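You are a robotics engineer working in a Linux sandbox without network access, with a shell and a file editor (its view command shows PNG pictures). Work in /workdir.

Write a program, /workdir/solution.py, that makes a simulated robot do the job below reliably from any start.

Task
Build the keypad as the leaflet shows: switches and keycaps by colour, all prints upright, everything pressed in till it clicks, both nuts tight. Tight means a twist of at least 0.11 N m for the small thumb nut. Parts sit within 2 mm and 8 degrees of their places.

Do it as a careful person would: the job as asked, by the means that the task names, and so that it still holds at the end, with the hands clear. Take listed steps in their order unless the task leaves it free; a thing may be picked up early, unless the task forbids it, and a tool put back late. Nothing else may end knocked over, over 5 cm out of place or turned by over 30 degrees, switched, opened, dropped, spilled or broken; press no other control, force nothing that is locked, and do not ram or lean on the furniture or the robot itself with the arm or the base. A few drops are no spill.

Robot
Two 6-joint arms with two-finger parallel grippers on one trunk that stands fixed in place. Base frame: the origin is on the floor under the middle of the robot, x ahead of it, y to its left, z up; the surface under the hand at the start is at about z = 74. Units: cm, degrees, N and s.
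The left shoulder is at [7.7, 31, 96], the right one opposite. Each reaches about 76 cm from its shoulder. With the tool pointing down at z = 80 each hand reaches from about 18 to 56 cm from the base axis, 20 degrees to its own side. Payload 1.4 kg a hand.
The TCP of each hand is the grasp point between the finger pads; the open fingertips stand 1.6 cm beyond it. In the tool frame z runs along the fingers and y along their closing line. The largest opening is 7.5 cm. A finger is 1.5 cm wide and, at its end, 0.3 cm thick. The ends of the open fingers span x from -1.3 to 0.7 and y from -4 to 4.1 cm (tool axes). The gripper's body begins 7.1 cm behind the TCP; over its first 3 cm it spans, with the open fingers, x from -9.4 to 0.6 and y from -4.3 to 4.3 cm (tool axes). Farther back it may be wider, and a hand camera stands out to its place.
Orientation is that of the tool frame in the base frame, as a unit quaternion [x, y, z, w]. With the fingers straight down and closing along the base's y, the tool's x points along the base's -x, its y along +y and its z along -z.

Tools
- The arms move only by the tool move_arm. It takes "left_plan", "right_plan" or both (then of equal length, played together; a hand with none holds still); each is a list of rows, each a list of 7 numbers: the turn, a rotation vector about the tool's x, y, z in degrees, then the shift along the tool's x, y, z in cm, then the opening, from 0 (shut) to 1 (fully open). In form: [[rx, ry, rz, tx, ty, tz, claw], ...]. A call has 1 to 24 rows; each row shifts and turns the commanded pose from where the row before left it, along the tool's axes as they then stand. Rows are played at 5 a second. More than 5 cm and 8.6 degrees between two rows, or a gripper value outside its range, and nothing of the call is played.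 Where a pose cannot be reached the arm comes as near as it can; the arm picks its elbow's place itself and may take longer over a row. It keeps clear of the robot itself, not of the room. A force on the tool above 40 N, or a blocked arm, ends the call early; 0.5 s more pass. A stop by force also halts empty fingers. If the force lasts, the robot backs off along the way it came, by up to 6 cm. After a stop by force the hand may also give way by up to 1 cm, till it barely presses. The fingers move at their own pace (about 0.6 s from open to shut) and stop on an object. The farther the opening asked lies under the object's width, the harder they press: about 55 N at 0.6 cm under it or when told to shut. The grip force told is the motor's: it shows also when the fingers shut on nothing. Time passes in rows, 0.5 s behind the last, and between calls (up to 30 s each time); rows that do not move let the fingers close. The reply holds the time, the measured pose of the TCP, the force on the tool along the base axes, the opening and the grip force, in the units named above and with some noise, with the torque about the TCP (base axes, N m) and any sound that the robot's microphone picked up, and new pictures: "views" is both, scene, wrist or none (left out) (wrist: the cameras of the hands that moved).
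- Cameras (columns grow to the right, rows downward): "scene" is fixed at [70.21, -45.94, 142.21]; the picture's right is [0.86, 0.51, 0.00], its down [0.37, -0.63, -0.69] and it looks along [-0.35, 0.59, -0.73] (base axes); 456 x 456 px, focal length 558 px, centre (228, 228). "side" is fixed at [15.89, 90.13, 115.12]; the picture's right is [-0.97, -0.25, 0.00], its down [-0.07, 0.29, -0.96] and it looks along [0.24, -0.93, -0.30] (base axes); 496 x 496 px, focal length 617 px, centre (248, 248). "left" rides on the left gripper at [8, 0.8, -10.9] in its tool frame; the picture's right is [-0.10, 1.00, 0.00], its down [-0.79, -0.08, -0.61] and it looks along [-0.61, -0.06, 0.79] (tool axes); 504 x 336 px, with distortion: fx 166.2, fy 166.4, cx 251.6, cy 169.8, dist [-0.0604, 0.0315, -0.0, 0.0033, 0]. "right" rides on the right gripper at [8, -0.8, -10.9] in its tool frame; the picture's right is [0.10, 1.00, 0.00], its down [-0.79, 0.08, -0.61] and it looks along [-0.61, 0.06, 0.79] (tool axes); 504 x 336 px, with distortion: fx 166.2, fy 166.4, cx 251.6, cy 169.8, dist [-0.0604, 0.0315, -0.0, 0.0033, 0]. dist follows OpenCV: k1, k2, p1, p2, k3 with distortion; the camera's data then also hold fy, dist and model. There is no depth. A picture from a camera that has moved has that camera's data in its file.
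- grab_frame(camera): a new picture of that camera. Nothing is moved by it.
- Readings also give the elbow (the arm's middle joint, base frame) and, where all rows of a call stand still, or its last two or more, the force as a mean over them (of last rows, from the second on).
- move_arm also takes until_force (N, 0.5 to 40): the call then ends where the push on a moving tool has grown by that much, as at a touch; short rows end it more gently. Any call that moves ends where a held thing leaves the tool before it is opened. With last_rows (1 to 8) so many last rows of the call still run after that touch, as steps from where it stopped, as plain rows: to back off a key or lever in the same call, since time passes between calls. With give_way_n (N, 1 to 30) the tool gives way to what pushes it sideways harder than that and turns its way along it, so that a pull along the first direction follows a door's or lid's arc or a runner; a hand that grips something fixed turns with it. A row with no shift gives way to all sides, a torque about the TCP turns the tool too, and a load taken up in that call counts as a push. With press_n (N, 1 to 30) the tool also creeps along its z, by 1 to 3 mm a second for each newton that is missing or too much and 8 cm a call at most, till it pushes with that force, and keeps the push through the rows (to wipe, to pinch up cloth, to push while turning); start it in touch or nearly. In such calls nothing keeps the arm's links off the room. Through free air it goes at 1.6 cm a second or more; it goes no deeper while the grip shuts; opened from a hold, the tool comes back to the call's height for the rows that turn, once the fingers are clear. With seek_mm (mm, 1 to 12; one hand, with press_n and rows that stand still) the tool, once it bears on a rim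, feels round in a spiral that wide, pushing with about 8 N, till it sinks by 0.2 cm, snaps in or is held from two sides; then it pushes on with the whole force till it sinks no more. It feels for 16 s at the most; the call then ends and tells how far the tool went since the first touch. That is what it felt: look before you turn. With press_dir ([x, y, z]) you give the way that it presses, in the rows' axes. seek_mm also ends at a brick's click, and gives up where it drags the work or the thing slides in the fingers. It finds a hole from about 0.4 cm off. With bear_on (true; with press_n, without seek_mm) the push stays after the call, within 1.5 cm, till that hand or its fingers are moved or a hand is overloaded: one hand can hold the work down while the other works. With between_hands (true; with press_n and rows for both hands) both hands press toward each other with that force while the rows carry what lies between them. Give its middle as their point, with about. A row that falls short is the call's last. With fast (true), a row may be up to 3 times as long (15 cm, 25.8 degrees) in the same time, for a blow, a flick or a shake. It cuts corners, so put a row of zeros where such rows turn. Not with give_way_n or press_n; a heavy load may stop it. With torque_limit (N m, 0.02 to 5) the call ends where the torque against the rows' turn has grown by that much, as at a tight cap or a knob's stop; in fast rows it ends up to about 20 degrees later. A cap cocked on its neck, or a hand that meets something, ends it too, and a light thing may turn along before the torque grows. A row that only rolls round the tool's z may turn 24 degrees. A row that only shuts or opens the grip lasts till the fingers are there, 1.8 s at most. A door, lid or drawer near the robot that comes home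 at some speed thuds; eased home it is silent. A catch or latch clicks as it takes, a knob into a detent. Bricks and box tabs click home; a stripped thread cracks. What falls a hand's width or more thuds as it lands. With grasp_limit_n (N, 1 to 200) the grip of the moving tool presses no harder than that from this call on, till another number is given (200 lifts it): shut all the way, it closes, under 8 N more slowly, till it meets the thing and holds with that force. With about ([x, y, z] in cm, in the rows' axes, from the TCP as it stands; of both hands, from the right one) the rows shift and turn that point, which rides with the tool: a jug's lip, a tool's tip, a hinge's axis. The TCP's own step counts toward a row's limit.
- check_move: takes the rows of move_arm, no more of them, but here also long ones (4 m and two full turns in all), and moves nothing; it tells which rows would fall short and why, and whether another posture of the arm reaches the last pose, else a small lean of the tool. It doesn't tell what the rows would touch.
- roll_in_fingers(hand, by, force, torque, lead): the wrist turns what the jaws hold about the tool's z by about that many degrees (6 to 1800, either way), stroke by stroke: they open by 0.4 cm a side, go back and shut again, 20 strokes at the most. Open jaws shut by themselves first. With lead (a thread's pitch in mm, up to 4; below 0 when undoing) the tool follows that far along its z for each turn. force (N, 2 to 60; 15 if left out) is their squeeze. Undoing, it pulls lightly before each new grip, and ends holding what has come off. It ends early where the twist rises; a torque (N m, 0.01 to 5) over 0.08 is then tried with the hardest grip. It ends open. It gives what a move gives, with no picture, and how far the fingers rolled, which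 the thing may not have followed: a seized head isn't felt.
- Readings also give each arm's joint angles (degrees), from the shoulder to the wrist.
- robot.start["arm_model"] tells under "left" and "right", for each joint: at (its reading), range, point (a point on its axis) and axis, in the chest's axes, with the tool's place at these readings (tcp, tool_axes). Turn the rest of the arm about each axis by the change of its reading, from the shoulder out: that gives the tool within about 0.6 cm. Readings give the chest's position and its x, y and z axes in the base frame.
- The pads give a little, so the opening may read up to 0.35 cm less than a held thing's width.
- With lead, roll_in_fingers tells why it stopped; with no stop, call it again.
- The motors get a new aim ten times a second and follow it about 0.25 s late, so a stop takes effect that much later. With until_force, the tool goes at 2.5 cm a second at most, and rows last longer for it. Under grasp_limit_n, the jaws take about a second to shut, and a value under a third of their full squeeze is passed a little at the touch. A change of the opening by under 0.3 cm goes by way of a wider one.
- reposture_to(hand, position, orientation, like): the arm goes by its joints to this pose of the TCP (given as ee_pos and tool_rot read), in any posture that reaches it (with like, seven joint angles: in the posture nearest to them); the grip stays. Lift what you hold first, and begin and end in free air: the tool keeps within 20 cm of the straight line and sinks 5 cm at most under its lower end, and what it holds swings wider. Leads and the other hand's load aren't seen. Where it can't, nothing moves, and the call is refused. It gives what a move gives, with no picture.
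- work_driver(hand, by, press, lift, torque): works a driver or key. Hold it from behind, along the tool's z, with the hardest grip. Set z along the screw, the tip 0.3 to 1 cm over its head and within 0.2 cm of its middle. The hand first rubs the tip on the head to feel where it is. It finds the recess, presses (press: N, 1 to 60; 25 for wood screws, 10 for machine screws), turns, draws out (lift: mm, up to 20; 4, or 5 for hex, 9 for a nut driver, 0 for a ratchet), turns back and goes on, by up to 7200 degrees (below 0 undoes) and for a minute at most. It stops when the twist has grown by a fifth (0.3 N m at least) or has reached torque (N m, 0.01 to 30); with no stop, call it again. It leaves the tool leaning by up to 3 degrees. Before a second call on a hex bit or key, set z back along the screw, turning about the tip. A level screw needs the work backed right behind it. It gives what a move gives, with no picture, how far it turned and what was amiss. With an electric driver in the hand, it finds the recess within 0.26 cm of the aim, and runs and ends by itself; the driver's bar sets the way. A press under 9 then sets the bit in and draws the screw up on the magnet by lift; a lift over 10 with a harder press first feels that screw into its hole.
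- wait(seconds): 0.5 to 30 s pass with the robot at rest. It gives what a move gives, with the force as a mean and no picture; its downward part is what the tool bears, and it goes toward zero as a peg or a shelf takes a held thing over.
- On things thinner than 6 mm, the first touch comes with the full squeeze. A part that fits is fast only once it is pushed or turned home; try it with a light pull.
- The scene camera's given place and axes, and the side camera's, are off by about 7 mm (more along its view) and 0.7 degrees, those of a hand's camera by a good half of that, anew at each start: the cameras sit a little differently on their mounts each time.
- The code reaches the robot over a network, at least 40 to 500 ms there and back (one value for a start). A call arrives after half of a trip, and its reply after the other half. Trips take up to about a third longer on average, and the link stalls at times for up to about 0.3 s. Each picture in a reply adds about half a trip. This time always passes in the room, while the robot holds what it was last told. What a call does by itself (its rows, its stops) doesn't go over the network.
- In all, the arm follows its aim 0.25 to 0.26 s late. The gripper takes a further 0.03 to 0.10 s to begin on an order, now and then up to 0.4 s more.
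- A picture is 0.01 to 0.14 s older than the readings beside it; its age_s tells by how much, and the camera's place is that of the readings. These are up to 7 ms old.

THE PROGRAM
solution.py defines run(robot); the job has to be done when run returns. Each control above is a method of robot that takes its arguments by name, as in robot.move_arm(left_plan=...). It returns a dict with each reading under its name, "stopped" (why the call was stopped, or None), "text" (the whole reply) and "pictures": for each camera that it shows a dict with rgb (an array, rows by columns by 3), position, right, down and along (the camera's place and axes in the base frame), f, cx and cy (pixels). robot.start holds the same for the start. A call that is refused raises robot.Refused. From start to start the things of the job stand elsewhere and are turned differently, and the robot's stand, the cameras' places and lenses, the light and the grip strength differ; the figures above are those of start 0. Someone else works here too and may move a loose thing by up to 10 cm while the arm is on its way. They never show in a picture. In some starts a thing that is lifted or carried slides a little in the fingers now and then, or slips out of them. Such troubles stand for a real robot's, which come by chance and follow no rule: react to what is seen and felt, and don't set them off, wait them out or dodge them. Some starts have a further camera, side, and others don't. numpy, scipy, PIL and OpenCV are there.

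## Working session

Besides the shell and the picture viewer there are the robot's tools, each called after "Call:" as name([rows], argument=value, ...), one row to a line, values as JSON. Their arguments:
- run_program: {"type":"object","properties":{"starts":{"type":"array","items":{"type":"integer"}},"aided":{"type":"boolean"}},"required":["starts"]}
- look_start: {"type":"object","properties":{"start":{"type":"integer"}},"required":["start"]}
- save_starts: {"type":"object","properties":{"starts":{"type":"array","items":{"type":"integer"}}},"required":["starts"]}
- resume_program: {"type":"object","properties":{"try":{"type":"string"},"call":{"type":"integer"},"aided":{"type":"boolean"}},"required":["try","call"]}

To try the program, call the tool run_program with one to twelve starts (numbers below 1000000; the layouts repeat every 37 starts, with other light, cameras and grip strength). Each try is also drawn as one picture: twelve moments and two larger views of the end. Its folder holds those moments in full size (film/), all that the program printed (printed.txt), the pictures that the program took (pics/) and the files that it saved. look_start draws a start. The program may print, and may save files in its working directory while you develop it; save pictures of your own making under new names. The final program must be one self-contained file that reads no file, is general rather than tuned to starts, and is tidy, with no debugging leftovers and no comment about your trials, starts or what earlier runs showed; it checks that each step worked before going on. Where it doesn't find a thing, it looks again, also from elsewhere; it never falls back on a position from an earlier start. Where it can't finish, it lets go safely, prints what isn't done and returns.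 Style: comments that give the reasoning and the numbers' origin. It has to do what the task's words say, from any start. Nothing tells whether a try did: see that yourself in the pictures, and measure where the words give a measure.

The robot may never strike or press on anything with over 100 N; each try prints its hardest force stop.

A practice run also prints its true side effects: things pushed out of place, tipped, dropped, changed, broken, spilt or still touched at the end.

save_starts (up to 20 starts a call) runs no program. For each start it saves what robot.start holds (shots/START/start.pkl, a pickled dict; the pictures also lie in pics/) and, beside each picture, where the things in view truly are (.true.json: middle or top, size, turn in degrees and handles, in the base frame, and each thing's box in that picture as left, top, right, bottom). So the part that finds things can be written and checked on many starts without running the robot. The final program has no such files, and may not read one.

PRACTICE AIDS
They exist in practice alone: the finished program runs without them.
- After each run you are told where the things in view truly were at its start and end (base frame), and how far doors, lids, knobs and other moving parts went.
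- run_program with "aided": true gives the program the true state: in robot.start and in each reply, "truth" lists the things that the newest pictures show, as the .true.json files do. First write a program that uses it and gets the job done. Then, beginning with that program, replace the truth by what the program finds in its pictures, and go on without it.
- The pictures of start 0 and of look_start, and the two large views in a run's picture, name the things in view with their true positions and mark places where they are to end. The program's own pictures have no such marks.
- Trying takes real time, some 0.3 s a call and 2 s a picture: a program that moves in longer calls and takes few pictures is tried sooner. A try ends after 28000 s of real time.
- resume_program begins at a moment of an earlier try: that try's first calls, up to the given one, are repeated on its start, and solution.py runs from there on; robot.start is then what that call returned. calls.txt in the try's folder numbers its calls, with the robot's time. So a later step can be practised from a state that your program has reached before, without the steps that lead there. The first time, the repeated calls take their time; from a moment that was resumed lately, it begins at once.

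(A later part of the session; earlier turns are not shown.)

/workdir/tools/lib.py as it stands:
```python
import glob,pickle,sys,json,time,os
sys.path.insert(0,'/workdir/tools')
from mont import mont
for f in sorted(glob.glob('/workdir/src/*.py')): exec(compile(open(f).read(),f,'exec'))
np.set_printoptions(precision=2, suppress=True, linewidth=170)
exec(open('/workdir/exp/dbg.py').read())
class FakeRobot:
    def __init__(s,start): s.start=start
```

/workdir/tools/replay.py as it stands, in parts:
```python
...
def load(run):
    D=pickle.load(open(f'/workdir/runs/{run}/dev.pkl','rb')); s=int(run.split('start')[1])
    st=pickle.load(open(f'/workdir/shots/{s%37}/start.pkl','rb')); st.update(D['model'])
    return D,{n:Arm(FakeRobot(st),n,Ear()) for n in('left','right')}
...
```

```bash
cd /workdir; cat src/fa_find.py src/fb_terrain.py; cat tools/show.py tools/rep.py
```

```text
# ---------------------------------------------------------------- finding the parts

CELL = 0.15                                     # cm per pixel of a top view
CORNER, CELLS = np.array([12.0, -45.0]), (440, 600)     # it covers all that either hand can reach


def fuse(shots, points, sharpness=6):
    """The colours at an array of points, as a mean that favours near and steep views, and its weight."""
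    total, weights = np.zeros(points.shape, np.float32), np.full(points.shape[:2], 1e-12, np.float32)
    for shot in shots:
        seen = shot.pose.inv()(points).astype(np.float32)
        pixels = shot.pixels(seen)
        height = shot.pose.p[2] - points[..., 2]
        nearness = np.sum(seen * seen, -1) ** -0.5
        weight = shot.clear(pixels, 2.5) * (seen[..., 2] > 3) * (height * nearness) ** sharpness * (20 * nearness) ** 2
        total += sample(shot.colours, pixels) * weight[..., None]
        weights += weight
    return total / weights[..., None], weights


def top_view(shots, z):
    cells = np.moveaxis(np.indices(CELLS), 0, -1)
    colours, weights = fuse(shots, np.dstack([CORNER + CELL * cells, np.full(CELLS, z)]))
    colours[weights < 0.003] = 1
    return colours


def best_views(shots, pose, shape, n):
    """The n pictures that show most of a thing, most finely."""
    corners = pose(shape.corners())

    def worth(shot):
        seen = shot.pose.inv()(corners)
        clear = shot.clear(shot.pixels(seen), 2) & (seen[:, 2] > 3)
        return clear.mean() ** 3 * (shot.pose.p[2] - pose.p[2]) / norm(shot.pose.p - pose.p) ** 2.5
    worths = [worth(shot) for shot in shots]
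    return [shots[k] for k in np.argsort(worths)[::-1][:n] if worths[k] > 0.15 * max(worths)]


def peaks(scores, least, apart, n):
    """(score, cell) of the n highest local maxima."""
    top = (scores > least) & (scores == ndimage.maximum_filter(scores, int(apart / CELL)))
    return sorted(zip(scores[top], map(tuple, np.argwhere(top))), reverse=True)[:n]


def oblongs(view):
    """Poses of the clearest outlines of the keypad's size in a top view, each either way round.
    Edges count by the square of their complex direction, so clutter sums to nothing."""
    smooth = cv2.GaussianBlur(np.log(view.clip(0.02) + 0.15), (0, 0), 1.0)
    slopes = np.gradient(smooth, axis=0) + 1j * np.gradient(smooth, axis=1)
    edges = np.sum(slopes ** 2, 2) / (np.sum(abs(slopes) ** 2, 2) + 0.03 ** 2)
    edges = fft.fft2(ndimage.gaussian_filter(edges, 1.3).astype(np.complex64))
    outline = mark(rectangle(0, 0, 0, LENGTH + 0.4, WIDTH)).samples
    yaws, scores = np.arange(0, 180, 3), []
    for yaw in yaws:
        template = np.zeros(CELLS, np.complex64)
        cells = np.round(outline[:, :3] @ about_z(yaw).T / CELL).astype(int)
        template[cells[:, 0], cells[:, 1]] = -(outline[:, 3:6] @ about_z(yaw).T @ [1, 1j, 0]) ** 2 / len(cells)
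        scores.append(fft.ifft2(edges * np.conj(fft.fft2(template))).real)
    best = np.argmax(scores, 0)
    return [standing(*CORNER + CELL * np.array(cell), yaws[best[cell]] + flip)
            for _, cell in peaks(np.max(scores, 0), 0.15, 3.0, 10) for flip in (0, 180)]


def greenness(view, pose):
    """The part of a long part's face that is green in a top view."""
    points = pose([(x, y, 0) for x in np.arange(-7, 7.1, 0.5) for y in (-2, -1, 0, 1, 2)])
    tint = tints(sample(view, ((points[None, :, :2] - CORNER) / CELL)[..., ::-1]))[0]
    return np.mean(tint[:, 0] < -0.08)


def stud_glint(shots, pose):
    """How much brighter than the dark floor the base's two studs are in the pictures."""
    points = pose([[(x + dx, y, z) for z in (2.0, 2.4, 2.8, 3.1)] for x, y in STUDS for dx in (-0.1, 0.1, -0.8 * np.sign(x))])
    level = np.log(fuse(shots, points, 2)[0].sum(2) + 0.1).mean(1).reshape(2, 3)
    return float(np.mean(level[:, :2].max(1) - level[:, 2]))


def find_long(shots, thing, taken):
    """The pose of the base, the board or the plate (None if it does not show).
    The top view is sharp at one height only, so the heights of a rest and of the table are tried."""
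    loose = thing.spread is ANYHOW
    best = (0.5, None)
    for z in (TABLE + 1.5, TABLE + 0.5):
        view = top_view(shots, z)
        for guess in oblongs(view):
            if any(norm((guess.p - other.p)[:2]) < 3 for other in taken) \
                    or (greenness(view, guess) > 0.7) != (thing.colour == 'green'):
                continue
            guess = guess.raised((z - TABLE - 0.4) * loose)
            views = best_views(shots, guess, thing.shape, 4)
            fit = Fit(views, thing.shape, guess, [0.15, 0.15, 0.1, 1, 1, 0.7] if loose else [0.004, 0.004, 0.1, 1, 1, 0.05], 9)
            fit = Fit(views, thing.shape, fit.pose, [0.1, 0.1, 0.1, 1, 1, 0.5] if loose else [0.004, 0.004, 0.1, 1, 1, 0.05], 4.5)
            if fit.pose.tilt < 30 and -0.5 < fit.pose.p[2] - TABLE < (2.5 if loose else 0.5) and fit.count > 40:
                score = fit.share + (0.5 * np.clip(stud_glint(views, fit.pose), -0.3, 0.3) if thing.colour == 'black' else 0)
                best = max(best, (score, fit.pose), key=lambda found: found[0])
        if best[0] > 0.65:
            break
    return best[1]


def likeness(tint, colour):
    """1 where a tint is that of a paint; toward 0 elsewhere. Gloss and shade change the
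    saturation and the brightness much, the hue little."""
    wanted = tints(np.array(PAINT[colour]))
    strength, off = norm(wanted[:2]), tint - wanted
    along, across = (off[..., :2] @ about_z(np.degrees(np.arctan2(*wanted[1::-1])))[:2, :2]).T
    dark = wanted[2] < -0.7
    return np.exp(-(along.T / (0.04 + 0.06 * dark + 0.35 * strength)) ** 2 - (across.T / (0.035 + 0.06 * dark + 0.08 * strength)) ** 2
                  - (off[..., 2] / (0.22 if colour == 'white' else 0.4)) ** 2)


def ring_mean(image, inner, outer):
    reach = int(outer / CELL)
    distance = CELL * np.hypot(*np.mgrid[-reach:reach + 1, -reach:reach + 1])
    ring = ((distance >= inner) & (distance <= outer)).astype(np.float32)
    return cv2.filter2D(image.astype(np.float32), -1, ring / ring.sum())


def patches(tint, kind, colour):
    """Places in a top view with a patch of a part's colour and size, and mostly table round it."""
    table = np.exp(-(np.hypot(tint[..., 0], tint[..., 1]) / 0.06) ** 2 - ((tint[..., 2] + 0.1) / 0.45) ** 4)
    own = likeness(tint, colour)
    size, inner, outer = (1.1, 2.2, 2.8) if kind in WINDOWS else (0.8, 1.3, 1.9)
    scores = (ring_mean(own, 0, size) - ring_mean(own, inner, outer)).clip(0) * ring_mean(table, inner, outer)
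    return [(score, CORNER + CELL * np.array(cell)) for score, cell in peaks(scores, 0.06, 2.0, 6)]


FACE_STEP = 0.04        # cm per pixel of a straightened face


def face_match(shot, thing, pose):
    """How well a part's top in one picture correlates with its drawing, allowing a shift of 0.16 cm."""
    height, half, drawing = face(thing.kind, thing.colour)
    nx, ny = (np.array(half) / FACE_STEP).astype(int) + 4
    x, y = np.meshgrid(FACE_STEP * np.arange(-nx, nx + 1), FACE_STEP * np.arange(-ny, ny + 1))
    pixels = shot.project(pose(np.dstack([x, y, np.full(x.shape, height)])))
    if not shot.clear(pixels[4:-4, 4:-4], 0.5).all():
        return None
    canvas = np.full(x.shape, np.mean(PAINT[thing.colour]), np.float32)
    for outline, paint in drawing:
        corners = np.round((outline[:, :2] / FACE_STEP + [nx, ny]) * 16).astype(np.int32)
        cv2.fillPoly(canvas, [corners], float(np.mean(PAINT[paint])), shift=4)
    # The lens blurs by about a pixel: stretch that as the view is stretched.
    spread = np.linalg.inv(np.stack([pixels[ny, nx + 1] - pixels[ny, nx], pixels[ny + 1, nx] - pixels[ny, nx]], 1))
    offsets = np.moveaxis(np.mgrid[-10:11, -10:11][::-1], 0, -1) @ np.linalg.inv(spread).T
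    blur = np.exp(-0.5 * np.sum(offsets ** 2, -1) / 0.85 ** 2).astype(np.float32)
    canvas = cv2.filter2D(canvas, -1, blur / blur.sum(), borderType=cv2.BORDER_REPLICATE)
    seen = sample(shot.rgb, pixels).mean(2)
    return float(cv2.matchTemplate(seen, canvas[4:-4, 4:-4], cv2.TM_CCOEFF_NORMED).max())


def vote(shot, thing, turns):
    """Add a picture's evidence on which way a print points: the log likelihood of each correlation,
    weighted more than by the number of pixels, as blur misleads in far pictures."""
    matches = [face_match(shot, thing, pose) for pose in turns] if len(turns) > 1 else [None]
    if None not in matches:
        ray = shot.pose.p - turns[0].p
        pixels = shot.focal[0] ** 2 * (ray @ turns[0].R[:, 2]) / norm(ray) ** 3
        thing.votes -= (pixels / 100) ** 1.5 * np.log(1 - np.clip(matches, 0, 0.97) ** 2)


# Edge share times face match that a part of each kind reaches as a rule.
USUAL = {'nut': 0.85, 'display': 0.72, 'controller': 0.57, 'switch': 0.65, 'cap': 0.88, 'knob': 0.7}
SYMMETRY = {'cap': 90, 'switch': 90, 'display': 180, 'controller': 180, 'nut': 0, 'knob': 0}     # of the outline


def identify(shots, place):
    """(score, thing): the small part that best explains the pictures at a place. 1 is a usual score."""
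    views = best_views(shots, Pose(place), SHAPES['cap'], 3)
    ring = np.array([circle(*place + 1.1 * UP, r) for r in (0.45, 0.6)])
    tint = tints(np.median(fuse(views, ring)[0].reshape(-1, 3), 0))
    fitting = {colour: likeness(tint, colour) for _, colour in SMALL_PARTS}
    best = (0.0, None)
    for kind, colour in dict.fromkeys(SMALL_PARTS):
        if fitting[colour] < 0.15 * max(fitting.values()):
            continue
        thing, period = Thing(kind, Pose(), colour), SYMMETRY[kind]
        fit = max((Fit(views, thing.shape, Pose(place, about_z(yaw)), [1e-3, 1e-3, 0.3 if period else 1e-3, 0.4, 0.4, 0.03], 4.5)
                   for yaw in range(0, period or 1, 30)), key=lambda fit: fit.count)
        thing.pose = standing(*fit.pose.p[:2], fit.pose.yaw, place[2])
        match = max(np.mean([m for shot in views for m in [face_match(shot, thing, pose)] if m is not None] or [0])
                    for pose in thing.turns())
        score = fit.share * match / USUAL[kind] / (0.8 if colour == 'white' else 1) \
            * (fitting[colour] / max(fitting.values())) ** 0.2
        best = max(best, (score, thing), key=lambda found: found[0])
    return best


def find_small(shots, wanted, known):
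    """(score, thing) for all that looks like one of the wanted (kind, colour), best first."""
    tint = tints(top_view(shots, TABLE + 1.1))
    candidates = sorted((patch for kind, colour in dict.fromkeys(wanted) for patch in patches(tint, kind, colour)),
                        key=lambda patch: -patch[0])
    taken, found = [thing.pose.p[:2] for thing in known if thing.kind in SYMMETRY], []
    covered = joined(thing.shape.at(thing.pose) for thing in known if thing.kind not in SYMMETRY)
    for _, place in candidates:
        if all(norm(place - other) > 1.2 for other in taken) \
                and not covered.hides(np.array([[*place, TABLE]]), np.array([*place, TABLE + 20]))[0]:
            taken.append(place)
            found.append(identify(shots, np.r_[place, TABLE]))
    return sorted((f for f in found if f[1] and (f[1].kind, f[1].colour) in wanted), key=lambda f: -f[0])


# ---------------------------------------------------------------- room for the hands

class Terrain:
    """An upper bound on the height of all that stands on the table, known or not.
    A point is free when some picture shows the bare table, or a known thing, behind it."""

    STEP = 0.4
    LEVELS = TABLE + np.array([0, 0.7, 1.4, 2.2, 3, 4, 5.5, 7, 9, 11])
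    TALL = TABLE + 25

    def __init__(self):
        x, y = (np.arange(a, a + n * CELL, self.STEP) for a, n in zip(CORNER, CELLS))
        self.points = np.stack(np.meshgrid(x, y, self.LEVELS, indexing='ij'), -1).astype(np.float32)
        self.votes = np.zeros(self.points.shape[:3], np.float32)
        self.bound = self.likely = self.roof = np.full(self.votes.shape[:2], TABLE + 9)

    def carve(self, shot, things):
        """Let a picture vote. Shaded white passes for the table at times, so it takes a fifth of the
        votes to free a point. What lies behind a known thing gets no vote."""
        tint = tints(cv2.blur(shot.colours, (3, 3)))
        bare = (np.hypot(tint[..., 0], tint[..., 1]) < 0.05) & (abs(tint[..., 2] + 0.15) < 0.3)
        floor = np.where(bare, TABLE, self.TALL).astype(np.float32)     # per pixel: down to where its ray is free
        for corners in sorted((t.pose(c) for t in things for _, _, c in t.shape.bodies), key=lambda c: c[:, 2].max()):
            if shot.pose.inv()(corners)[:, 2].min() > 2:
                outline = cv2.convexHull(np.round(shot.project(corners)).astype(np.int32))
                cv2.fillConvexPoly(floor, outline, corners[:, 2].max())
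                cv2.polylines(floor, [outline], True, corners[:, 2].max(), 3)
        floor = cv2.dilate(floor, np.ones((3, 3)))
        seen = (self.points - shot.pose.p.astype(np.float32)) @ shot.pose.R.astype(np.float32)
        near = (seen[..., 2] > 2) & (np.linalg.norm(seen, axis=3) < 2.6 * (shot.pose.p[2] - self.points[..., 2]))
        u, v = np.clip(np.round(shot.pixels(seen[near])), 0, np.array(floor.shape[::-1]) - 1).astype(int).T
        vote = 4.0 * (floor[v, u] <= self.points[near][:, 2] + 0.01) - (floor[v, u] == self.TALL)
        self.votes[near] += vote * (shot.clearance[v, u] > 4)
        carved = np.where(self.votes > 0, self.LEVELS, self.TALL).min(2)
        # Short of the table's near edge there is only the robot, which keeps clear of itself.
        self.edge = self.points[np.argmax(np.mean(carved == TABLE, 1) > 0.2), 0, 0, 0]
        self.bound = np.where(self.points[..., 0, 0] < self.edge + 1.5, TABLE, carved)
        # Nothing is ever seen behind the leaflet, which leans back: a slope of 58 degrees stands for it.
        inward = self.STEP * ndimage.distance_transform_edt(self.bound > TABLE + 1.5)
        self.likely = np.minimum(self.bound, TABLE + 2 + 1.6 * inward)
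        self.roof = ndimage.maximum_filter(np.maximum(self.likely, np.minimum(self.bound, TABLE + 11)), 13)

    def cells(self, points):
        cells = np.clip(np.round((points[..., :2] - CORNER) / self.STEP), 0, np.array(self.bound.shape) - 1)
        return tuple(np.moveaxis(cells.astype(int), -1, 0))

    def depths(self, points):
        """How far each point lies under the bound, and under the likely height."""
        return self.bound[self.cells(points)] - points[:, 2], self.likely[self.cells(points)] - points[:, 2]

    def free(self, things):
        """How far each cell is from all that is not bare table."""
        taken = ((self.bound > TABLE) | (self.points[..., 0, 0] < self.edge + 2)).astype(np.uint8)
        for thing in things:
            rows, columns = self.cells(thing.pose(thing.shape.corners()))
            cv2.fillConvexPoly(taken, cv2.convexHull(np.c_[columns, rows].astype(np.int32)), 1)
        return self.STEP * ndimage.distance_transform_edt(taken == 0)

    def crowded(self, place):
        """Do tall things stand round a place? Then what looks like a part there may be a bit of them."""
        return np.mean(self.bound[self.cells(circle(*place, 2.4))] > TABLE + 3.5) > 0.3

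    def lift(self, points):
        """How far these points of a hand have to rise to pass over everything, with a margin of 2.5 cm
        to the sides and 1.2 cm below. Nothing but the leaflets is taller than 11 cm."""
        return max(0, np.max(self.roof[self.cells(points)] + 1.2 - points[:, 2]))
"""python show.py RUN n n n ... : shots with the map drawn in -> /tmp/show.png"""
from replay import *
D,arms=load(sys.argv[1]); ims=[]
if len(sys.argv)==2: print([(s['n'],s['arm'][0],s['hold'] and s['hold'][0]) for s in D['shots']]); sys.exit()
crop=eval(os.environ.get('CROP','(92,0,412,240)')); sc=int(os.environ.get('SC',2))
for n in map(int,sys.argv[2:]):
    S=min(D['shots'],key=lambda s:abs(s['n']-n)); a,sh=restore(S,arms)
    items=[(t.shape,t.pose,(0,255,255)) for t in things_of(S)] if os.environ.get('MAP','1')=='1' else []
    if S['hold'] and os.environ.get('HOLD','1')=='1': items.append((SHAPES[S['hold'][0]],sh.pose*a.mount.inv()*Pose(*S['hold'][2:])))
    im=np.ascontiguousarray(draw(sh,items,sc,crop)); cv2.putText(im,str(S['n']),(5,20),0,0.7,(0,0,255),2); ims.append(im)
k=int(os.environ.get('COLS',2)); ims+=[ims[0]*0]*(-len(ims)%k)
cv2.imwrite('/tmp/show.png',np.vstack([np.hstack(ims[i:i+k]) for i in range(0,len(ims),k)]))
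#!/usr/bin/env python
"""compact report of a batch: python tools/rep.py 022 [starts]"""
import sys,glob,re
run=sys.argv[1]; only=sys.argv[2:]
AB={'board':'Bo','plate':'Pl','nut':'Nu','display':'Di','controller':'Co','knob':'Kn'}
for d in sorted(glob.glob(f'/workdir/runs/{run}_start*'),key=lambda s:int(s.split('start')[1])):
    s=d.split('start')[1]
    if only and s not in only: continue
    try: L=open(d+'/log.txt').read().split('\n')
    except: print(s,'no log'); continue
    out=[];taps=0;ev='';last=''
    for l in L:
        if '[n ' in l: last=l[l.rindex('[n '):]
        if 'tap aim' in l: taps+=1
        if 'set down' in l: ev+='v'
        if l.startswith('   poke') and out: out[-1]+='p'+('*' if 'snap' in l else '')
        if 'pop' in l: ev+='(pop)'
        if l.startswith('  twist') and out: out[-1]+='+' if 'torque' in l else '-'
        if 'TROUBLE' in l: ev+='!('+' '.join(re.sub(r'\[n .*','',l.split('TROUBLE')[1]).split()[-3:])+')'
        if 'GAVE UP' in l: out.append(ev+'GAVEUP:'+' '.join(l.split()[2:4])); ev='';taps=0
        if '  search' in l: ev+='s'
        if '!!' in l and 'torque grew' not in l: ev+='!!'
        if l.startswith('  IN '):
            w=l.split(); nm=AB.get(w[1]) or w[2][0].upper()+w[1][0]; a=w[2] if w[1] in AB else w[3]
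            out.append(f'{nm}{a[0].upper()}{taps}{ev}'); taps=0; ev=''
        if l.startswith('  stopped'): out.append('scr'+l.split()[1]+ev); ev=''
    print(s,' '.join(out),ev,last)
```

```bash
cd /workdir; head -70 runs/033_start58/log.txt | cut -c1-220
```

```text
mount left 1.00
mount right 1.00
  adopt plate [27.69 -15.72 75.25 yaw -7.2 tilt 0.8]
  adopt board [49.40 3.01 75.00 yaw -80.9 tilt 6.7]
  adopt base [34.21 2.46 74.16 yaw -91.3 tilt 0.4]
  adopt yellow cap [37.08 -12.88 74.00 yaw 19.3 tilt 0.0] 0.80
  missing [('display', 'navy'), ('controller', 'purple'), ('cap', 'red'), ('cap', 'white')]
PART board [49.54 2.97 75.03 yaw -80.7 tilt 7.1] votes [0.] [n 33 t 78 real 123 cpu 14 loose 0]
  plan board cost 6.79 left 0 8 (-4, 0, 0) direct
  lowered 0 [-0.19 -0.76  0.18] [ 0.22 -0.17  0.24]
  lowered 1 [ 0.09 -0.09  0.01] [ 0.08 -0.03  0.15]
  lowered 2 [-0.38 -0.27  0.01] [ 0.11 -0.04  0.2 ]
  lowered 3 [-0.5  -0.77 -0.14] [ 0.28 -0.23  0.17]
  lowered 4 [ 0.01 -0.01  0.01] [-0.02 -0.06 -0.09]
  grip 5.47 off [-0.05 -0.04  0.09] F [-1.1  0.6  0.8]
  in hand  0.90 0.90 118 [-0.1  -0.59  0.01] [ 0.02  0.   -0.01]
  pad [34.46 2.50 74.05 yaw -91.4 tilt 0.2] (0.81, 109) slip [ 0.04 -0.   -0.1 ] [ 0.03  0.04 -0.01] [n 63 t 144 real 196 cpu 19 loose 0]
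  in hand  0.95 0.95 123 [-0.13  0.33  0.1 ] [ 0.03  0.   -0.03]
   ref aim [-0.35  0.01] at [-0.31 -0.03  0.05] F 5.30 
   tap aim [0. 0.] at [-0.01 -0.1   0.03] F 5.50 
   tap aim [0.   0.03] at [ 0.01  0.08 -0.18] F 2.90 
   press sunk 0.34 of 1.48 F [-1.7  0.3 12.2] 
   tap aim [-0.02  0.  ] at [ 0.03  0.02 -0.2 ] F 3.60 
   press sunk 0.33 of 1.48 F [-2.1  1.1 10.3] 
   tap aim [-0.1  0. ] at [ 0.01  0.09 -0.19] F 3.40 
   press sunk 0.35 of 1.48 F [-1.7  0.1  9.4] 
   tap aim [-0.1  0. ] at [-0.06  0.04 -0.21] F 2.90 
   press sunk 0.36 of 1.48 F [-1.1  0.6 10.9] 
   tap aim [ 0.1  -0.05] at [ 0.03  0.08 -0.18] F 3.60 
   press sunk 0.33 of 1.48 F [-0.7  0.1 10.9] 
   tap aim [ 0.1  -0.08] at [ 0.03  0.14 -0.17] F 2.40 
   press sunk 0.38 of 1.48 F [-2.3  0.3 11.9] 
   tap aim [ 0.1  -0.08] at [-0.05  0.06 -0.2 ] F 3.60 
   press sunk 0.33 of 1.48 F [-1.6  0.6 10.8] 
   tap aim [ 0.1  -0.08] at [ 0.03 -0.08 -0.22] F 2.90 
   press sunk 0.38 of 1.48 F [-1.1  0.1 11.8] 
   tap aim [-0.12 -0.05] at [-0.08 -0.08 -0.18] F 2.90 
   press sunk 0.35 of 1.48 F [-0.4  0.5 10. ] 
   tap aim [ 0.15 -0.03] at [ 0.06 -0.06 -0.2 ] F 4.70 
   press sunk 0.38 of 1.48 F [-1.1  0.2 11.2] 
   tap aim [0.17 0.  ] at [ 0.06  0.   -0.24] F 3.30 
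   press sunk 0.37 of 1.48 F [-0.7 -1.4 11.2] 
   tap aim [-0.17  0.  ] at [-0.03  0.03 -0.21] F 2.60 
   press sunk 0.38 of 1.48 F [-0.9  0.3 11.2] 
  pad [34.47 2.50 74.05 yaw -91.3 tilt 0.2] (0.74, 95) slip [-0.08  0.04 -0.13] [ 0.02  0.03 -0.02] [n 100 t 213 real 304 cpu 20 loose 0]
  in hand  0.94 0.94 122 [-0.25 -0.14  0.11] [ 0.   -0.   -0.02]
   ref aim [-0.35  0.01] at [-0.31  0.09  0.03] F 5.20 
   tap aim [-0.17  0.  ] at [-0.25  0.13  0.04] F 5.40 
   tap aim [0.17 0.  ] at [ 0.23 -0.07  0.06] F 4.60 
   tap aim [-0.17 -0.03] at [-0.07  0.01 -0.16] F 3.20 
   press sunk 0.34 of 1.48 F [-0.8 -0.1 10.4] 
   tap aim [0.17 0.08] at [ 0.08  0.06 -0.17] F 4.00 
   press sunk 0.32 of 1.48 F [-1.1  1.4  9.1] 
   tap aim [-0.17 -0.05] at [ 0.01 -0.12 -0.15] F 2.20 
   press sunk 0.37 of 1.48 F [-0.7  0.5 10.1] 
   tap aim [-0.2  -0.03] at [-0.07 -0.06 -0.22] F 2.70 
   press sunk 0.35 of 1.48 F [-0.9  1.2 12.8] 
   tap aim [-0.2  -0.03] at [-0.08 -0.04 -0.21] F 3.10 
   press sunk 0.33 of 1.48 F [-0.2  0.6 11.5] 
   tap aim [0.2  0.08] at [-0.01  0.09 -0.21] F 2.50 
   press sunk 0.35 of 1.48 F [-1.   1.  11.9] 
   tap aim [0.2  0.08] at [ 0.05  0.05 -0.19] F 3.90 
   press sunk 0.37 of 1.48 F [-1.2  1.1 11.7] 
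   tap aim [-0.2  -0.03] at [-0.07 -0.03 -0.21] F 4.10 
   press sunk 0.34 of 1.48 F [-1.4  1.3 10.4] 
   tap aim [0.2  0.08] at [ 0.14 -0.1   0.13] F 5.40 
   tap aim [-0.23 -0.03] at [-0.09 -0.   -0.22] F 3.60 
   press sunk 0.35 of 1.48 F [-0.7  0.7 10.3] 
   tap aim [0.2 0.1] at [ 0.05  0.09 -0.19] F 3.30 
   press sunk 0.34 of 1.48 F [-1.4  0.3  9.6] 
```

```bash
cd /workdir/tools; python show.py 033_start58; python - <<'E'
from replay import *
D,arms=load('033_start58')
for S in D['shots'][12:22]:
    T=S['truth'] or []
    print(S['n'],[(t['name'],np.round(t['centre'],1).tolist(),t['foot_top_z'],t['yaw'],t['tilt']) for t in T if any(k in t['name'] for k in('controller','board','base','display'))])
E
MAP=0 HOLD=0 CROP="(0,0,504,336)" SC=2 python show.py 033_start58 46 60 63 100
```

```text
[(33, 'l', None), (33, 'l', None), (33, 'l', None), (33, 'l', None), (33, 'l', None), (33, 'l', None), (33, 'l', None), (33, 'r', None), (33, 'r', None), (33, 'r', None), (33, 'r', None), (33, 'r', None), (33, 'r', None), (33, 'r', None), (38, 'l', None), (61, 'l', 'board'), (63, 'l', 'board'), (100, 'l', 'board'), (149, 'l', 'board'), (206, 'l', None), (209, 'l', None), (212, 'l', None), (215, 'l', None), (218, 'l', None), (222, 'l', None), (226, 'l', None), (229, 'l', None), (232, 'l', None), (235, 'l', None), (238, 'l', None), (241, 'l', None), (244, 'l', None), (247, 'l', None), (250, 'l', None), (253, 'l', None), (256, 'l', None), (259, 'l', None), (265, 'r', None), (270, 'l', None), (273, 'l', None), (276, 'l', None), (279, 'l', None), (282, 'l', None), (285, 'l', None), (293, 'r', None), (298, 'l', None), (301, 'l', None), (304, 'l', None), (307, 'l', None), (310, 'l', None), (313, 'l', None), (317, 'l', None), (326, 'l', 'board'), (338, 'l', None), (344, 'l', 'board'),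 (349, 'l', 'board'), (365, 'l', None), (369, 'l', None), (379, 'l', 'plate'), (382, 'l', 'plate'), (406, 'l', 'plate'), (437, 'l', 'plate'), (469, 'l', None), (480, 'l', 'plate'), (482, 'l', 'plate'), (492, 'l', None), (496, 'l', None), (499, 'l', None), (502, 'l', None), (505, 'l', None), (508, 'l', None), (511, 'l', None), (514, 'l', None), (517, 'l', None), (520, 'l', None), (524, 'r', None), (527, 'r', None), (531, 'l', None), (534, 'l', None), (537, 'l', None), (540, 'l', None), (543, 'l', None), (546, 'l', None), (549, 'l', None), (552, 'l', None), (556, 'r', None), (559, 'r', None), (562, 'r', None), (565, 'r', None), (568, 'r', None), (571, 'r', None), (574, 'r', None), (577, 'r', None), (581, 'l', None)]
33 [('keypad base', [36.0, 2.8, 75.7], [74.0, 77.3], -90.0, 0), ('keypad circuit board', [51.0, 3.6, 76.1], [74.0, 78.2], -79.0, 7), ('blue display module', [28.3, 3.6, 74.6], [74.0, 75.3], 51.0, 0), ('purple controller module', [52.6, 6.0, 74.9], [74.0, 75.9], -108.0, 6)]
33 [('keypad base', [36.0, 2.8, 75.7], [74.0, 77.3], -90.0, 0), ('keypad circuit board', [51.0, 3.6, 76.1], [74.0, 78.2], -79.0, 7), ('blue display module', [28.3, 3.6, 74.6], [74.0, 75.3], 51.0, 0), ('purple controller module', [52.6, 6.0, 74.9], [74.0, 75.9], -108.0, 6)]
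38 [('keypad base', [36.0, 2.8, 75.7], [74.0, 77.3], -90.0, 0), ('keypad circuit board', [51.0, 3.6, 76.1], [74.0, 78.2], -79.0, 7), ('blue display module', [28.3, 3.6, 74.6], [74.0, 75.3], 51.0, 0), ('purple controller module', [52.6, 6.0, 74.9], [74.0, 75.9], -108.0, 6)]
61 [('keypad base', [36.0, 2.8, 75.7], [74.0, 77.3], -90.0, 0), ('keypad circuit board', [50.4, 3.9, 76.8], [74.7, 78.9], -80.0, 7), ('blue display module', [28.3, 3.6, 74.6], [74.0, 75.3], 51.0, 0), ('purple controller module', [52.0, 6.4, 75.6], [74.6, 76.6], -109.0, 6)]
63 [('keypad base', [36.0, 2.8, 75.7], [74.0, 77.3], -90.0, 0), ('keypad circuit board', [28.8, 2.9, 81.1], [80.0, 82.3], -90.0, 1), ('blue display module', [28.3, 3.6, 74.6], [74.0, 75.3], 51.0, 0), ('purple controller module', [30.8, 4.9, 79.6], [78.8, 80.4], -118.0, 0)]
100 [('keypad base', [36.0, 2.8, 75.7], [74.0, 77.3], -90.0, 0), ('keypad circuit board', [28.6, 2.6, 81.1], [80.0, 82.3], -90.0, 1), ('blue display module', [28.3, 3.6, 74.6], [74.0, 75.3], 51.0, 0), ('purple controller module', [30.3, 4.6, 79.6], [78.7, 80.4], -114.0, 2)]
149 [('keypad base', [36.0, 2.8, 75.7], [74.0, 77.3], -90.0, 0), ('keypad circuit board', [28.7, 2.7, 81.2], [79.9, 82.4], -90.0, 1), ('blue display module', [28.3, 3.6, 74.6], [74.0, 75.3], 51.0, 0), ('purple controller module', [30.2, 4.7, 79.6], [78.7, 80.4], -112.0, 2)]
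206 [('keypad base', [36.0, 2.8, 75.7], [74.0, 77.3], -90.0, 0), ('keypad circuit board', [36.7, 2.4, 77.7], [74.3, 81.2], 0.0, 16), ('blue display module', [28.3, 3.6, 74.6], [74.0, 75.3], 51.0, 0), ('purple controller module', [34.4, 4.1, 76.9], [75.7, 78.1], -21.0, 15)]
209 [('keypad base', [36.0, 2.8, 75.7], [74.0, 77.3], -90.0, 0), ('keypad circuit board', [36.7, 2.4, 77.7], [74.3, 81.2], 0.0, 16), ('blue display module', [28.3, 3.6, 74.6], [74.0, 75.3], 51.0, 0), ('purple controller module', [34.4, 4.1, 76.9], [75.7, 78.1], -21.0, 15)]
212 [('keypad base', [36.0, 2.8, 75.7], [74.0, 77.3], -90.0, 0), ('keypad circuit board', [36.7, 2.4, 77.7], [74.3, 81.2], 0.0, 16), ('blue display module', [28.3, 3.6, 74.6], [74.0, 75.3], 51.0, 0), ('purple controller module', [34.4, 4.1, 76.9], [75.7, 78.1], -21.0, 15)]
```

View /tmp/show.png

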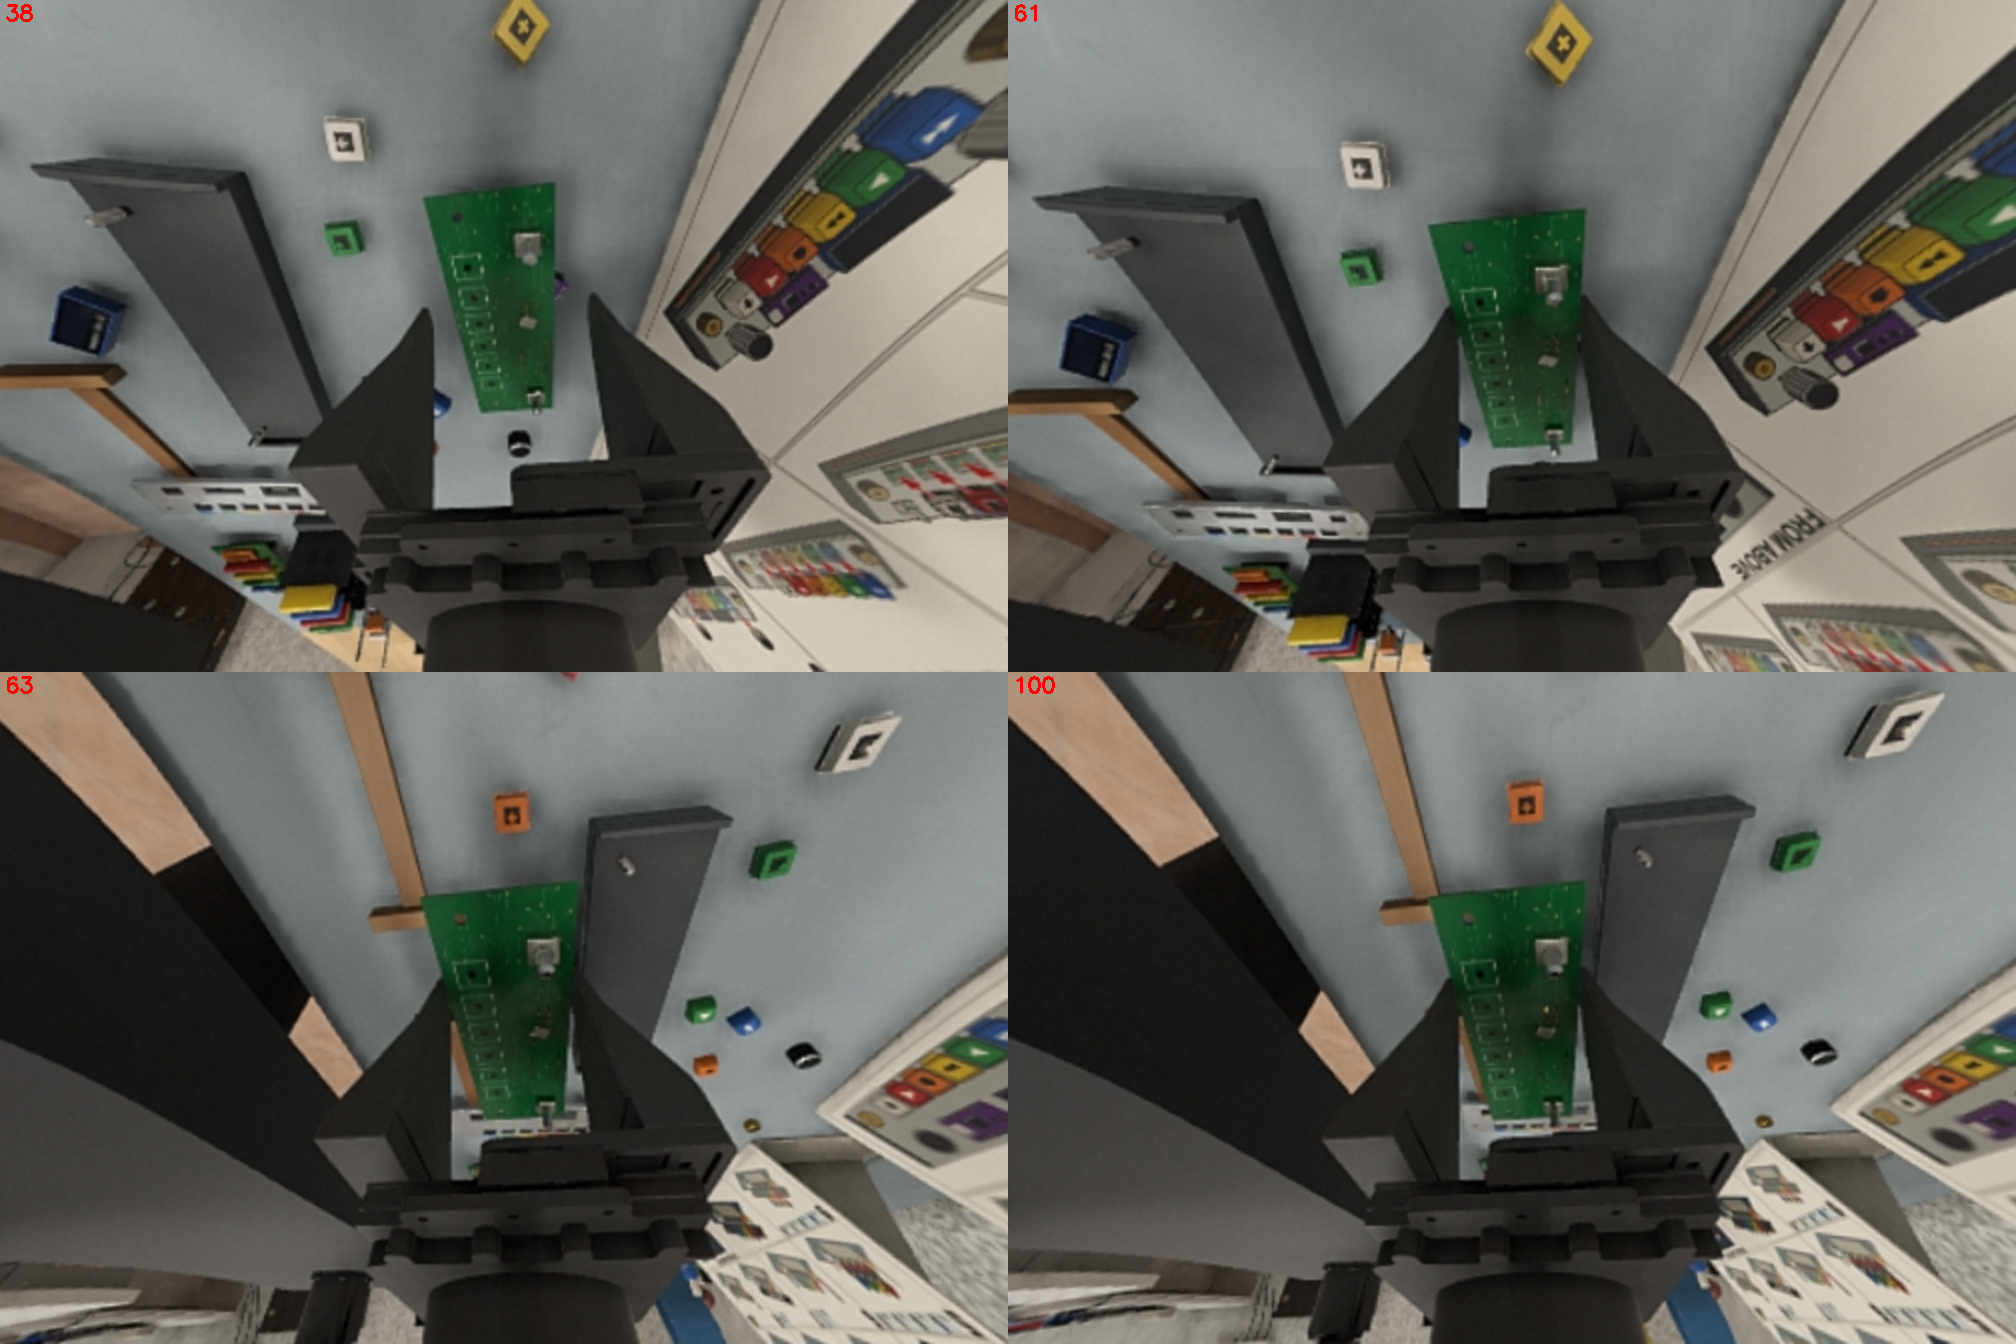

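```bash
cd /workdir; python tools/rep.py 033 | cut -c1-900; grep -n "white cap" runs/033_start42/log.txt | head -5
```

```text
19 BoR1v PlR0 NuR1+ scr2088 NuL2!!!(on its way)s!(where it was)v!(nut has slipped)v!(nut has slipped)v+ scr2200 DiR0v CoL1(pop) SbR13(pop)v SgR39(pop)!(finds no hole)v SyR20v SoR11 SrL1 SwL29p*+ scr2000+ scr2072 CbR1vpp* CgR1sss!(points another way)pp* CyR1p* CoR1vpp* CrR1pp*p* CwL17!!!(to its place)!(to its place)!(to its place)!(to its place)!(to its place)!(to its place)sss!(where it was)ssssv(pop)!(under the taps)vpp* KnR22 KnR6  [n 1551 t 2246 real 3945 cpu 138 loose 0]
38 BoL5 PlL1 NuL1+ scr2016 NuR1v+ scr2016 DiL2v CoL5 SbL4 SgL5 SyL4 SoL2 SrL4 SwL8!(where it was)ssssss!(where it was)sssssss CbL40!(where it was)ssssss!(where it was)ss!(finds no hole)vpp* CgL2vp* CyR1p* CoR1pp* CrR1p* CwR1vvp* KnL1 KnL22  [n 1179 t 1944 real 3021 cpu 103 loose 0]
39 BoL3v PlL1 NuL3+ scr2088 NuR1+ scr2088 DiL1 CoL2(pop)v(pop) SbL1(pop)!!!(on its way)s SgL5 SyL3 SoR6p* SrL1 SwL1+ scr2064- scr2080+ scr2080 CbR15!(where it was)vp* CgL2pp* CyL5!(where it was)vp* CoL2pp* CrL26(pop)!(under the taps)vpp* CwL40!(finds no hole)vpp* KnL3 KnL30!!!(on its way)s!(where it was)s!(where it was)v  [n 1296 t 1894 real 3412 cpu 120 loose 0]
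40 BoR2 PlR1 NuL1+ scr2016 NuR1ss!(where it was)ssssssssssv+ scr2088 DiR8 CoR6 SbL1 SgL5p* SyL3 SoR3 SrL7 SwR39!(finds no hole)v!(switch has slipped)v!(where it was)!(where it was)!(where it was) CbR1!(where it was)s!(points another way)pp* CgR1pppppp CgL4!(as they should)!(where it was)vpp* CyR1p* CoR1pp* CrR1p* CwR1pp* KnR2 KnR3  [n 1191 t 1962 real 3166 cpu 96 loose 0]
41 BoL3v PlL2 NuL1+ scr2016 NuR1v+ scr2016 DiL1 CoL40sv!(finds no hole)v SbL1(pop)ppp* SgL1(pop)ppp SyL1 SoL1 SrL1 SwL2+ scr2000+ scr2064 CbL1vpp* CgR16pp* CyL42!(finds no hole)vpp* CoR9pp* CrL1vp* CwR2p* KnL1v KnR1v  [n 1290 t 1886 real 3130 cpu 115 loose 0]
42 BoL2 PlL2 NuL1+ scr2016 NuL2v+ scr2184!(to their place) DiL5v CoL10 SbL8 SgL1 SyL1 SoL2 SrL1 SwL4 CbL1vpp* CgL1vp* CyL2vp* CoL16v(pop)!(under the taps)vp* CrL40v!(finds no hole)vp* !(cap has slipped)!!s!(to its place)!(to its place)!(to its place)!(to its place)!(to its place)sssssssss!(to its place)!(to its place)!(to its place)!(to its place)!(to its place)!(to its place)GAVEUP:cap white KnL2 KnL12  [n 1223 t 1766 real 2976 cpu 94 loose 0]
43 BoR1 PlR7 NuL2+ scr2016 NuR3+ scr2016 DiR2v CoR1v SbL7 SgR5 SyR7!(as they should)v SoR1 SrR1v SwR51!(finds no hole)v CbR3vpp* CgR31p* CyR61!(finds no hole)vp* CoR1p* CrR2p* CwR11pp* KnL1 KnR10v  [n 1333 t 1935 real 3150 cpu 86 loose 0]
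48 BoL1v PlL0 NuL2v+ scr2088 NuR14!(nut has slipped)v+ scr2016 DiL14!(display has slipped)v CoL1 SbL1 SgL4 SyL5v SoL1p* SrL3p* SwL7 CbL0 CgR43!(finds no hole)vp* CyL15pp* CoR6p* CrR63!(finds no hole)vp* CwL12s KnL4 KnL22  [n 1318 t 2266 real 3529 cpu 104 loose 0]
49 BoR0 PlL4!!!(on its way)!!v NuR9+ scr2184!! NuR3 scr0 scr224 scr224 !(off its stud)s!(where it was)ss!(where it was)ssss!(where it was)ssss!(where it was)ssss!(where it was)ssss!(where it was)ssss!(where it was)ssss!(where it was)ssss!(where it was)ssss!(where it was)ssss!(where it was)GAVEUP:nut brass DiR0v CoR2v (pop)!!!(as they should)sssssssssssssssssssssssssssssGAVEUP:switch blue SgR1 SyR1(pop) SoL12 SrL1!(as they should) SwL1+ scr2000 CbR1pppppp CbR1!(does not click)vpppppp CbR1!(does not click)vpppppp !(does not click)ssssssssssssss!(to its place)!(to its place)!(to its place)!(to its place)s!!ssssssssssssssssssssssssssssGAVEUP:cap blue CgR13p* CyR9vp* CoR10p* CrR11p* CwR1vpppppp !(as they should)s!(to its place)ssssssssssssss!(to its place)!(to its place)!(to its place)!(to its place)!(to its place)!(to its place)!(to its place)!(to its place)!(to its place)GAVEUP:cap white Kn
50 BoL1v PlL16 NuL3+ scr2088 NuR7+ scr2088 DiL2 CoL3v SbL2 SgL2 SyL1 SoL3 SrL3 SwL79!(finds no hole)v!(finds no hole)v CbR39!(finds no hole)v!(where it was)p* CgL3pp* CyL27spp* CoR1ppppppppppppppppppppppppppppppppppppppppppppp !(as they should)ssssssssssssssssssssssssssssGAVEUP:cap orange+ scr2000+ scr2000 CrL1p* CwR1p* KnL2 KnL6pppppppppppppppppppppppppppppppppppppppppppppppppp (pop) [n 2267 t 3547 real 5252 cpu 146 loose 3]
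57 BoR3 PlR1 NuL9v+ scr2088 NuR4+ scr2088 DiR1 CoL1 SbL1 SgR1 SyL1p* SoR5 SrR39!(finds no hole)v SwR1 CbR14s!(points another way)pp* CgL1p* CyR2pp* CoR15p* CrL3vp* CwR3ssvp* KnR18!(where it was)v KnR6  [n 1129 t 1955 real 3229 cpu 90 loose 0]
58 BoL42!(finds no hole)v!(where it was)ss!(where it was)ssssss!(where it was)sss!(where it was)sss!(board has slipped)v !(finds no hole)v!(where it was)v!(where it was)sssssssss!(to its place)!(to its place)!(to its place)!(to its place)!(to its place)!(to its place)!(to its place)!(to its place)!(to its place)GAVEUP:plate white  [n 577 t 1159 real 1493 cpu 135 loose 0]
484:PART white cap [42.27 -15.07 74.00 yaw 52.2 tilt 0.0] votes [8.59 3.71 5.54 3.76] [n 1037 t 1527 real 2693 cpu 74 loose 0]
485:  plan white cap cost 4.09 right 0 0 (0, 0, 0) ('via', '[34.40 -0.20 74.00 yaw 0.0 tilt 0.0]', 'left', 0, 16, 0)
486:  identify white cap -> white cap 0.64 votes [10.56  4.6   6.67  4.57]
490:  TROUBLE the white cap has slipped [n 1050 t 1543 real 2711 cpu 77 loose 0]
493:  adopt white cap [75.83 -23.84 74.00 yaw 2.1 tilt 0.0] 0.47
```

```bash
cd /workdir; sed -n 484,520p runs/033_start42/log.txt | cut -c1-250; cd tools; python show.py 033_start42 | tr -d ' ' | cut -c900-1500
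```

```text
PART white cap [42.27 -15.07 74.00 yaw 52.2 tilt 0.0] votes [8.59 3.71 5.54 3.76] [n 1037 t 1527 real 2693 cpu 74 loose 0]
  plan white cap cost 4.09 right 0 0 (0, 0, 0) ('via', '[34.40 -0.20 74.00 yaw 0.0 tilt 0.0]', 'left', 0, 16, 0)
  identify white cap -> white cap 0.64 votes [10.56  4.6   6.67  4.57]
  lowered 0 [ 0.35 -0.49 -0.07] [ 0.12  0.14 -0.05]
  grip 1.70 off [-0.2  -0.01  0.05] F [-0.6 -0.9  0.9]
  in hand WIDE 0.54 0.82 14 [-0.44 48.04  1.07] [0.7  0.02 0.01]
  TROUBLE the white cap has slipped [n 1050 t 1543 real 2711 cpu 77 loose 0]
  !! 1053 ['heard: thud', 'stopped in row 9 (right hand): the held thing left the tool; the commanded pose is now the measured one']
  search cap white [ 42.96 -12.66  85.1 ] 0
  adopt white cap [75.83 -23.84 74.00 yaw 2.1 tilt 0.0] 0.47
  NOT THERE white cap [75.83 -23.84 74.00 yaw 2.1 tilt 0.0] {'base': (0.0, 0)}
  adopt white cap [71.63 -3.68 74.00 yaw 58.3 tilt 0.0] 0.50
  identify white cap -> white switch 0.53 votes [0.02 0.03 0.03 0.04]
PART white cap [71.71 -3.51 74.00 yaw 50.7 tilt 0.0] votes [0.02 0.03 0.03 0.04] [n 1066 t 1562 real 2732 cpu 78 loose 0]
  TROUBLE no hand can bring the white cap to its place [n 1066 t 1562 real 2733 cpu 78 loose 0]
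  identify white cap -> white cap 0.38 votes [0.04 0.07 0.05 0.07]
PART white cap [71.84 -3.57 74.00 yaw 49.6 tilt 0.0] votes [0.04 0.07 0.05 0.07] [n 1069 t 1565 real 2735 cpu 78 loose 0]
  TROUBLE no hand can bring the white cap to its place [n 1069 t 1565 real 2736 cpu 79 loose 0]
  identify white cap -> white cap 0.47 votes [0.05 0.08 0.05 0.08]
PART white cap [72.56 -3.48 74.00 yaw 51.7 tilt 0.0] votes [0.05 0.08 0.05 0.08] [n 1072 t 1568 real 2738 cpu 79 loose 0]
  TROUBLE no hand can bring the white cap to its place [n 1072 t 1568 real 2738 cpu 79 loose 0]
  identify white cap -> white cap 0.59 votes [0.05 0.08 0.05 0.08]
PART white cap [72.68 -3.09 74.00 yaw 50.5 tilt 0.0] votes [0.05 0.08 0.05 0.08] [n 1075 t 1571 real 2741 cpu 79 loose 0]
  TROUBLE no hand can bring the white cap to its place [n 1075 t 1571 real 2741 cpu 79 loose 0]
  identify white cap -> white switch 0.53 votes [0.05 0.08 0.05 0.08]
PART white cap [73.14 -2.74 74.00 yaw 52.1 tilt 0.0] votes [0.05 0.08 0.05 0.08] [n 1078 t 1574 real 2744 cpu 80 loose 0]
  TROUBLE no hand can bring the white cap to its place [n 1078 t 1574 real 2744 cpu 80 loose 0]
  NOT THERE white cap [73.16 -2.73 74.00 yaw 52.1 tilt 0.0] {'base': (0.84, 124)}
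  search cap white [ 75.83 -23.84  74.  ] 0
  search cap white [ 42.96 -12.66  85.1 ] 0
  adopt white cap [74.07 -23.72 74.00 yaw 1.9 tilt 0.0] 0.53
  NOT THERE white cap [74.07 -23.72 74.00 yaw 1.9 tilt 0.0] {'base': (0.0, 0)}
  search cap white [38.15 16.07 75.19] 0
  search cap white [39.95 -8.98 75.07] 0
  search cap white [38.8  8. ] 0
  search cap white [56.8  8. ] 0
  search cap white [70.8  8. ] 0
h'),(556,'l','switch'),(571,'l',None),(582,'l','switch'),(584,'l','switch'),(615,'l',None),(621,'l','cap'),(631,'l',None),(637,'l','cap'),(639,'l','cap'),(665,'r',None),(671,'r','cap'),(683,'l',None),(689,'l','cap'),(691,'l','cap'),(717,'r',None),(723,'r','cap'),(735,'l',None),(741,'l','cap'),(743,'l','cap'),(771,'r',None),(779,'r','cap'),(791,'l',None),(796,'l','cap'),(798,'l','cap'),(820,'l','cap'),(822,'l','cap'),(841,'l',None),(858,'l',None),(864,'l','cap'),(866,'l','cap'),(892,'r',None),(903,'r','cap'),(915,'l',None),(921,'l','cap'),(923,'l','cap'),(945,'l','cap'),(947,'l','cap'),(969,'l',
```

```bash
cd /workdir/tools; python show.py 033_start42 | tr -d ' ' | cut -c1500-1900; CROP="(92,0,412,240)" SC=2 COLS=3 python show.py 033_start42 1041 1050 1058 1061 1064 1067; grep -h "in hand" ../runs/033_start*/log.txt | grep WIDE
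```

```text
,'cap'),(971,'l','cap'),(1012,'l',None),(1018,'l','cap'),(1020,'l','cap'),(1045,'r',None),(1050,'r','cap'),(1057,'r',None),(1060,'r',None),(1063,'r',None),(1066,'r',None),(1069,'r',None),(1072,'r',None),(1075,'r',None),(1078,'r',None),(1081,'r',None),(1084,'r',None),(1087,'r',None),(1090,'r',None),(1093,'r',None),(1096,'r',None),(1100,'l',None),(1103,'l',None),(1107,'r',None),(1110,'r',None),(1115,
  in hand WIDE 0.42 0.84 16 [ 0.24 45.47 -0.21] [-0.22  0.01 -0.09]
  in hand WIDE 0.39 0.78 14 [-0.62 44.44  0.59] [-0.14 -0.01 -0.03]
  in hand WIDE 0.34 0.50 18 [ -0.04 -29.2    0.21] [ 0.12 -0.06  0.07]
  in hand WIDE 0.45 0.64 21 [ 0.35 23.82 -0.7 ] [ 0.71 -0.02 -0.04]
  in hand WIDE 0.46 1.00 21 [-0.13 -3.8  -0.13] [0.54 0.03 0.  ]
  in hand WIDE 0.57 0.81 17 [-0.04 -2.44 -0.35] [ 0.83 -0.01  0.  ]
  in hand WIDE 0.33 0.72 13 [ 0.24 41.64 -0.28] [-0.07 -0.01 -0.03]
  in hand WIDE 0.38 0.69 22 [ -0.48 -12.41   0.9 ] [-0.3   0.02 -0.  ]
  in hand WIDE 0.35 0.64 14 [ -0.38 -20.02  -0.2 ] [-0.26 -0.02  0.11]
  in hand WIDE 0.54 0.82 14 [-0.44 48.04  1.07] [0.7  0.02 0.01]
  in hand WIDE 0.53 0.76 16 [ 0.82 37.38  0.23] [ 0.59 -0.02  0.  ]
  in hand WIDE 0.50 1.00 16 [ 0.43 45.2  -0.36] [ 0.03  0.01 -0.13]
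  in hand WIDE 0.75 0.98 54 [ 0.5  -8.42  0.25] [-0.03  0.    0.  ]
  in hand WIDE 0.38 0.84 38 [  0.06 -23.57   0.27] [-0.1  -0.   -0.02]
  in hand WIDE 0.21 0.47 83 [-1.43 13.63 -1.93] [ 0.66  0.21 -0.34]
```

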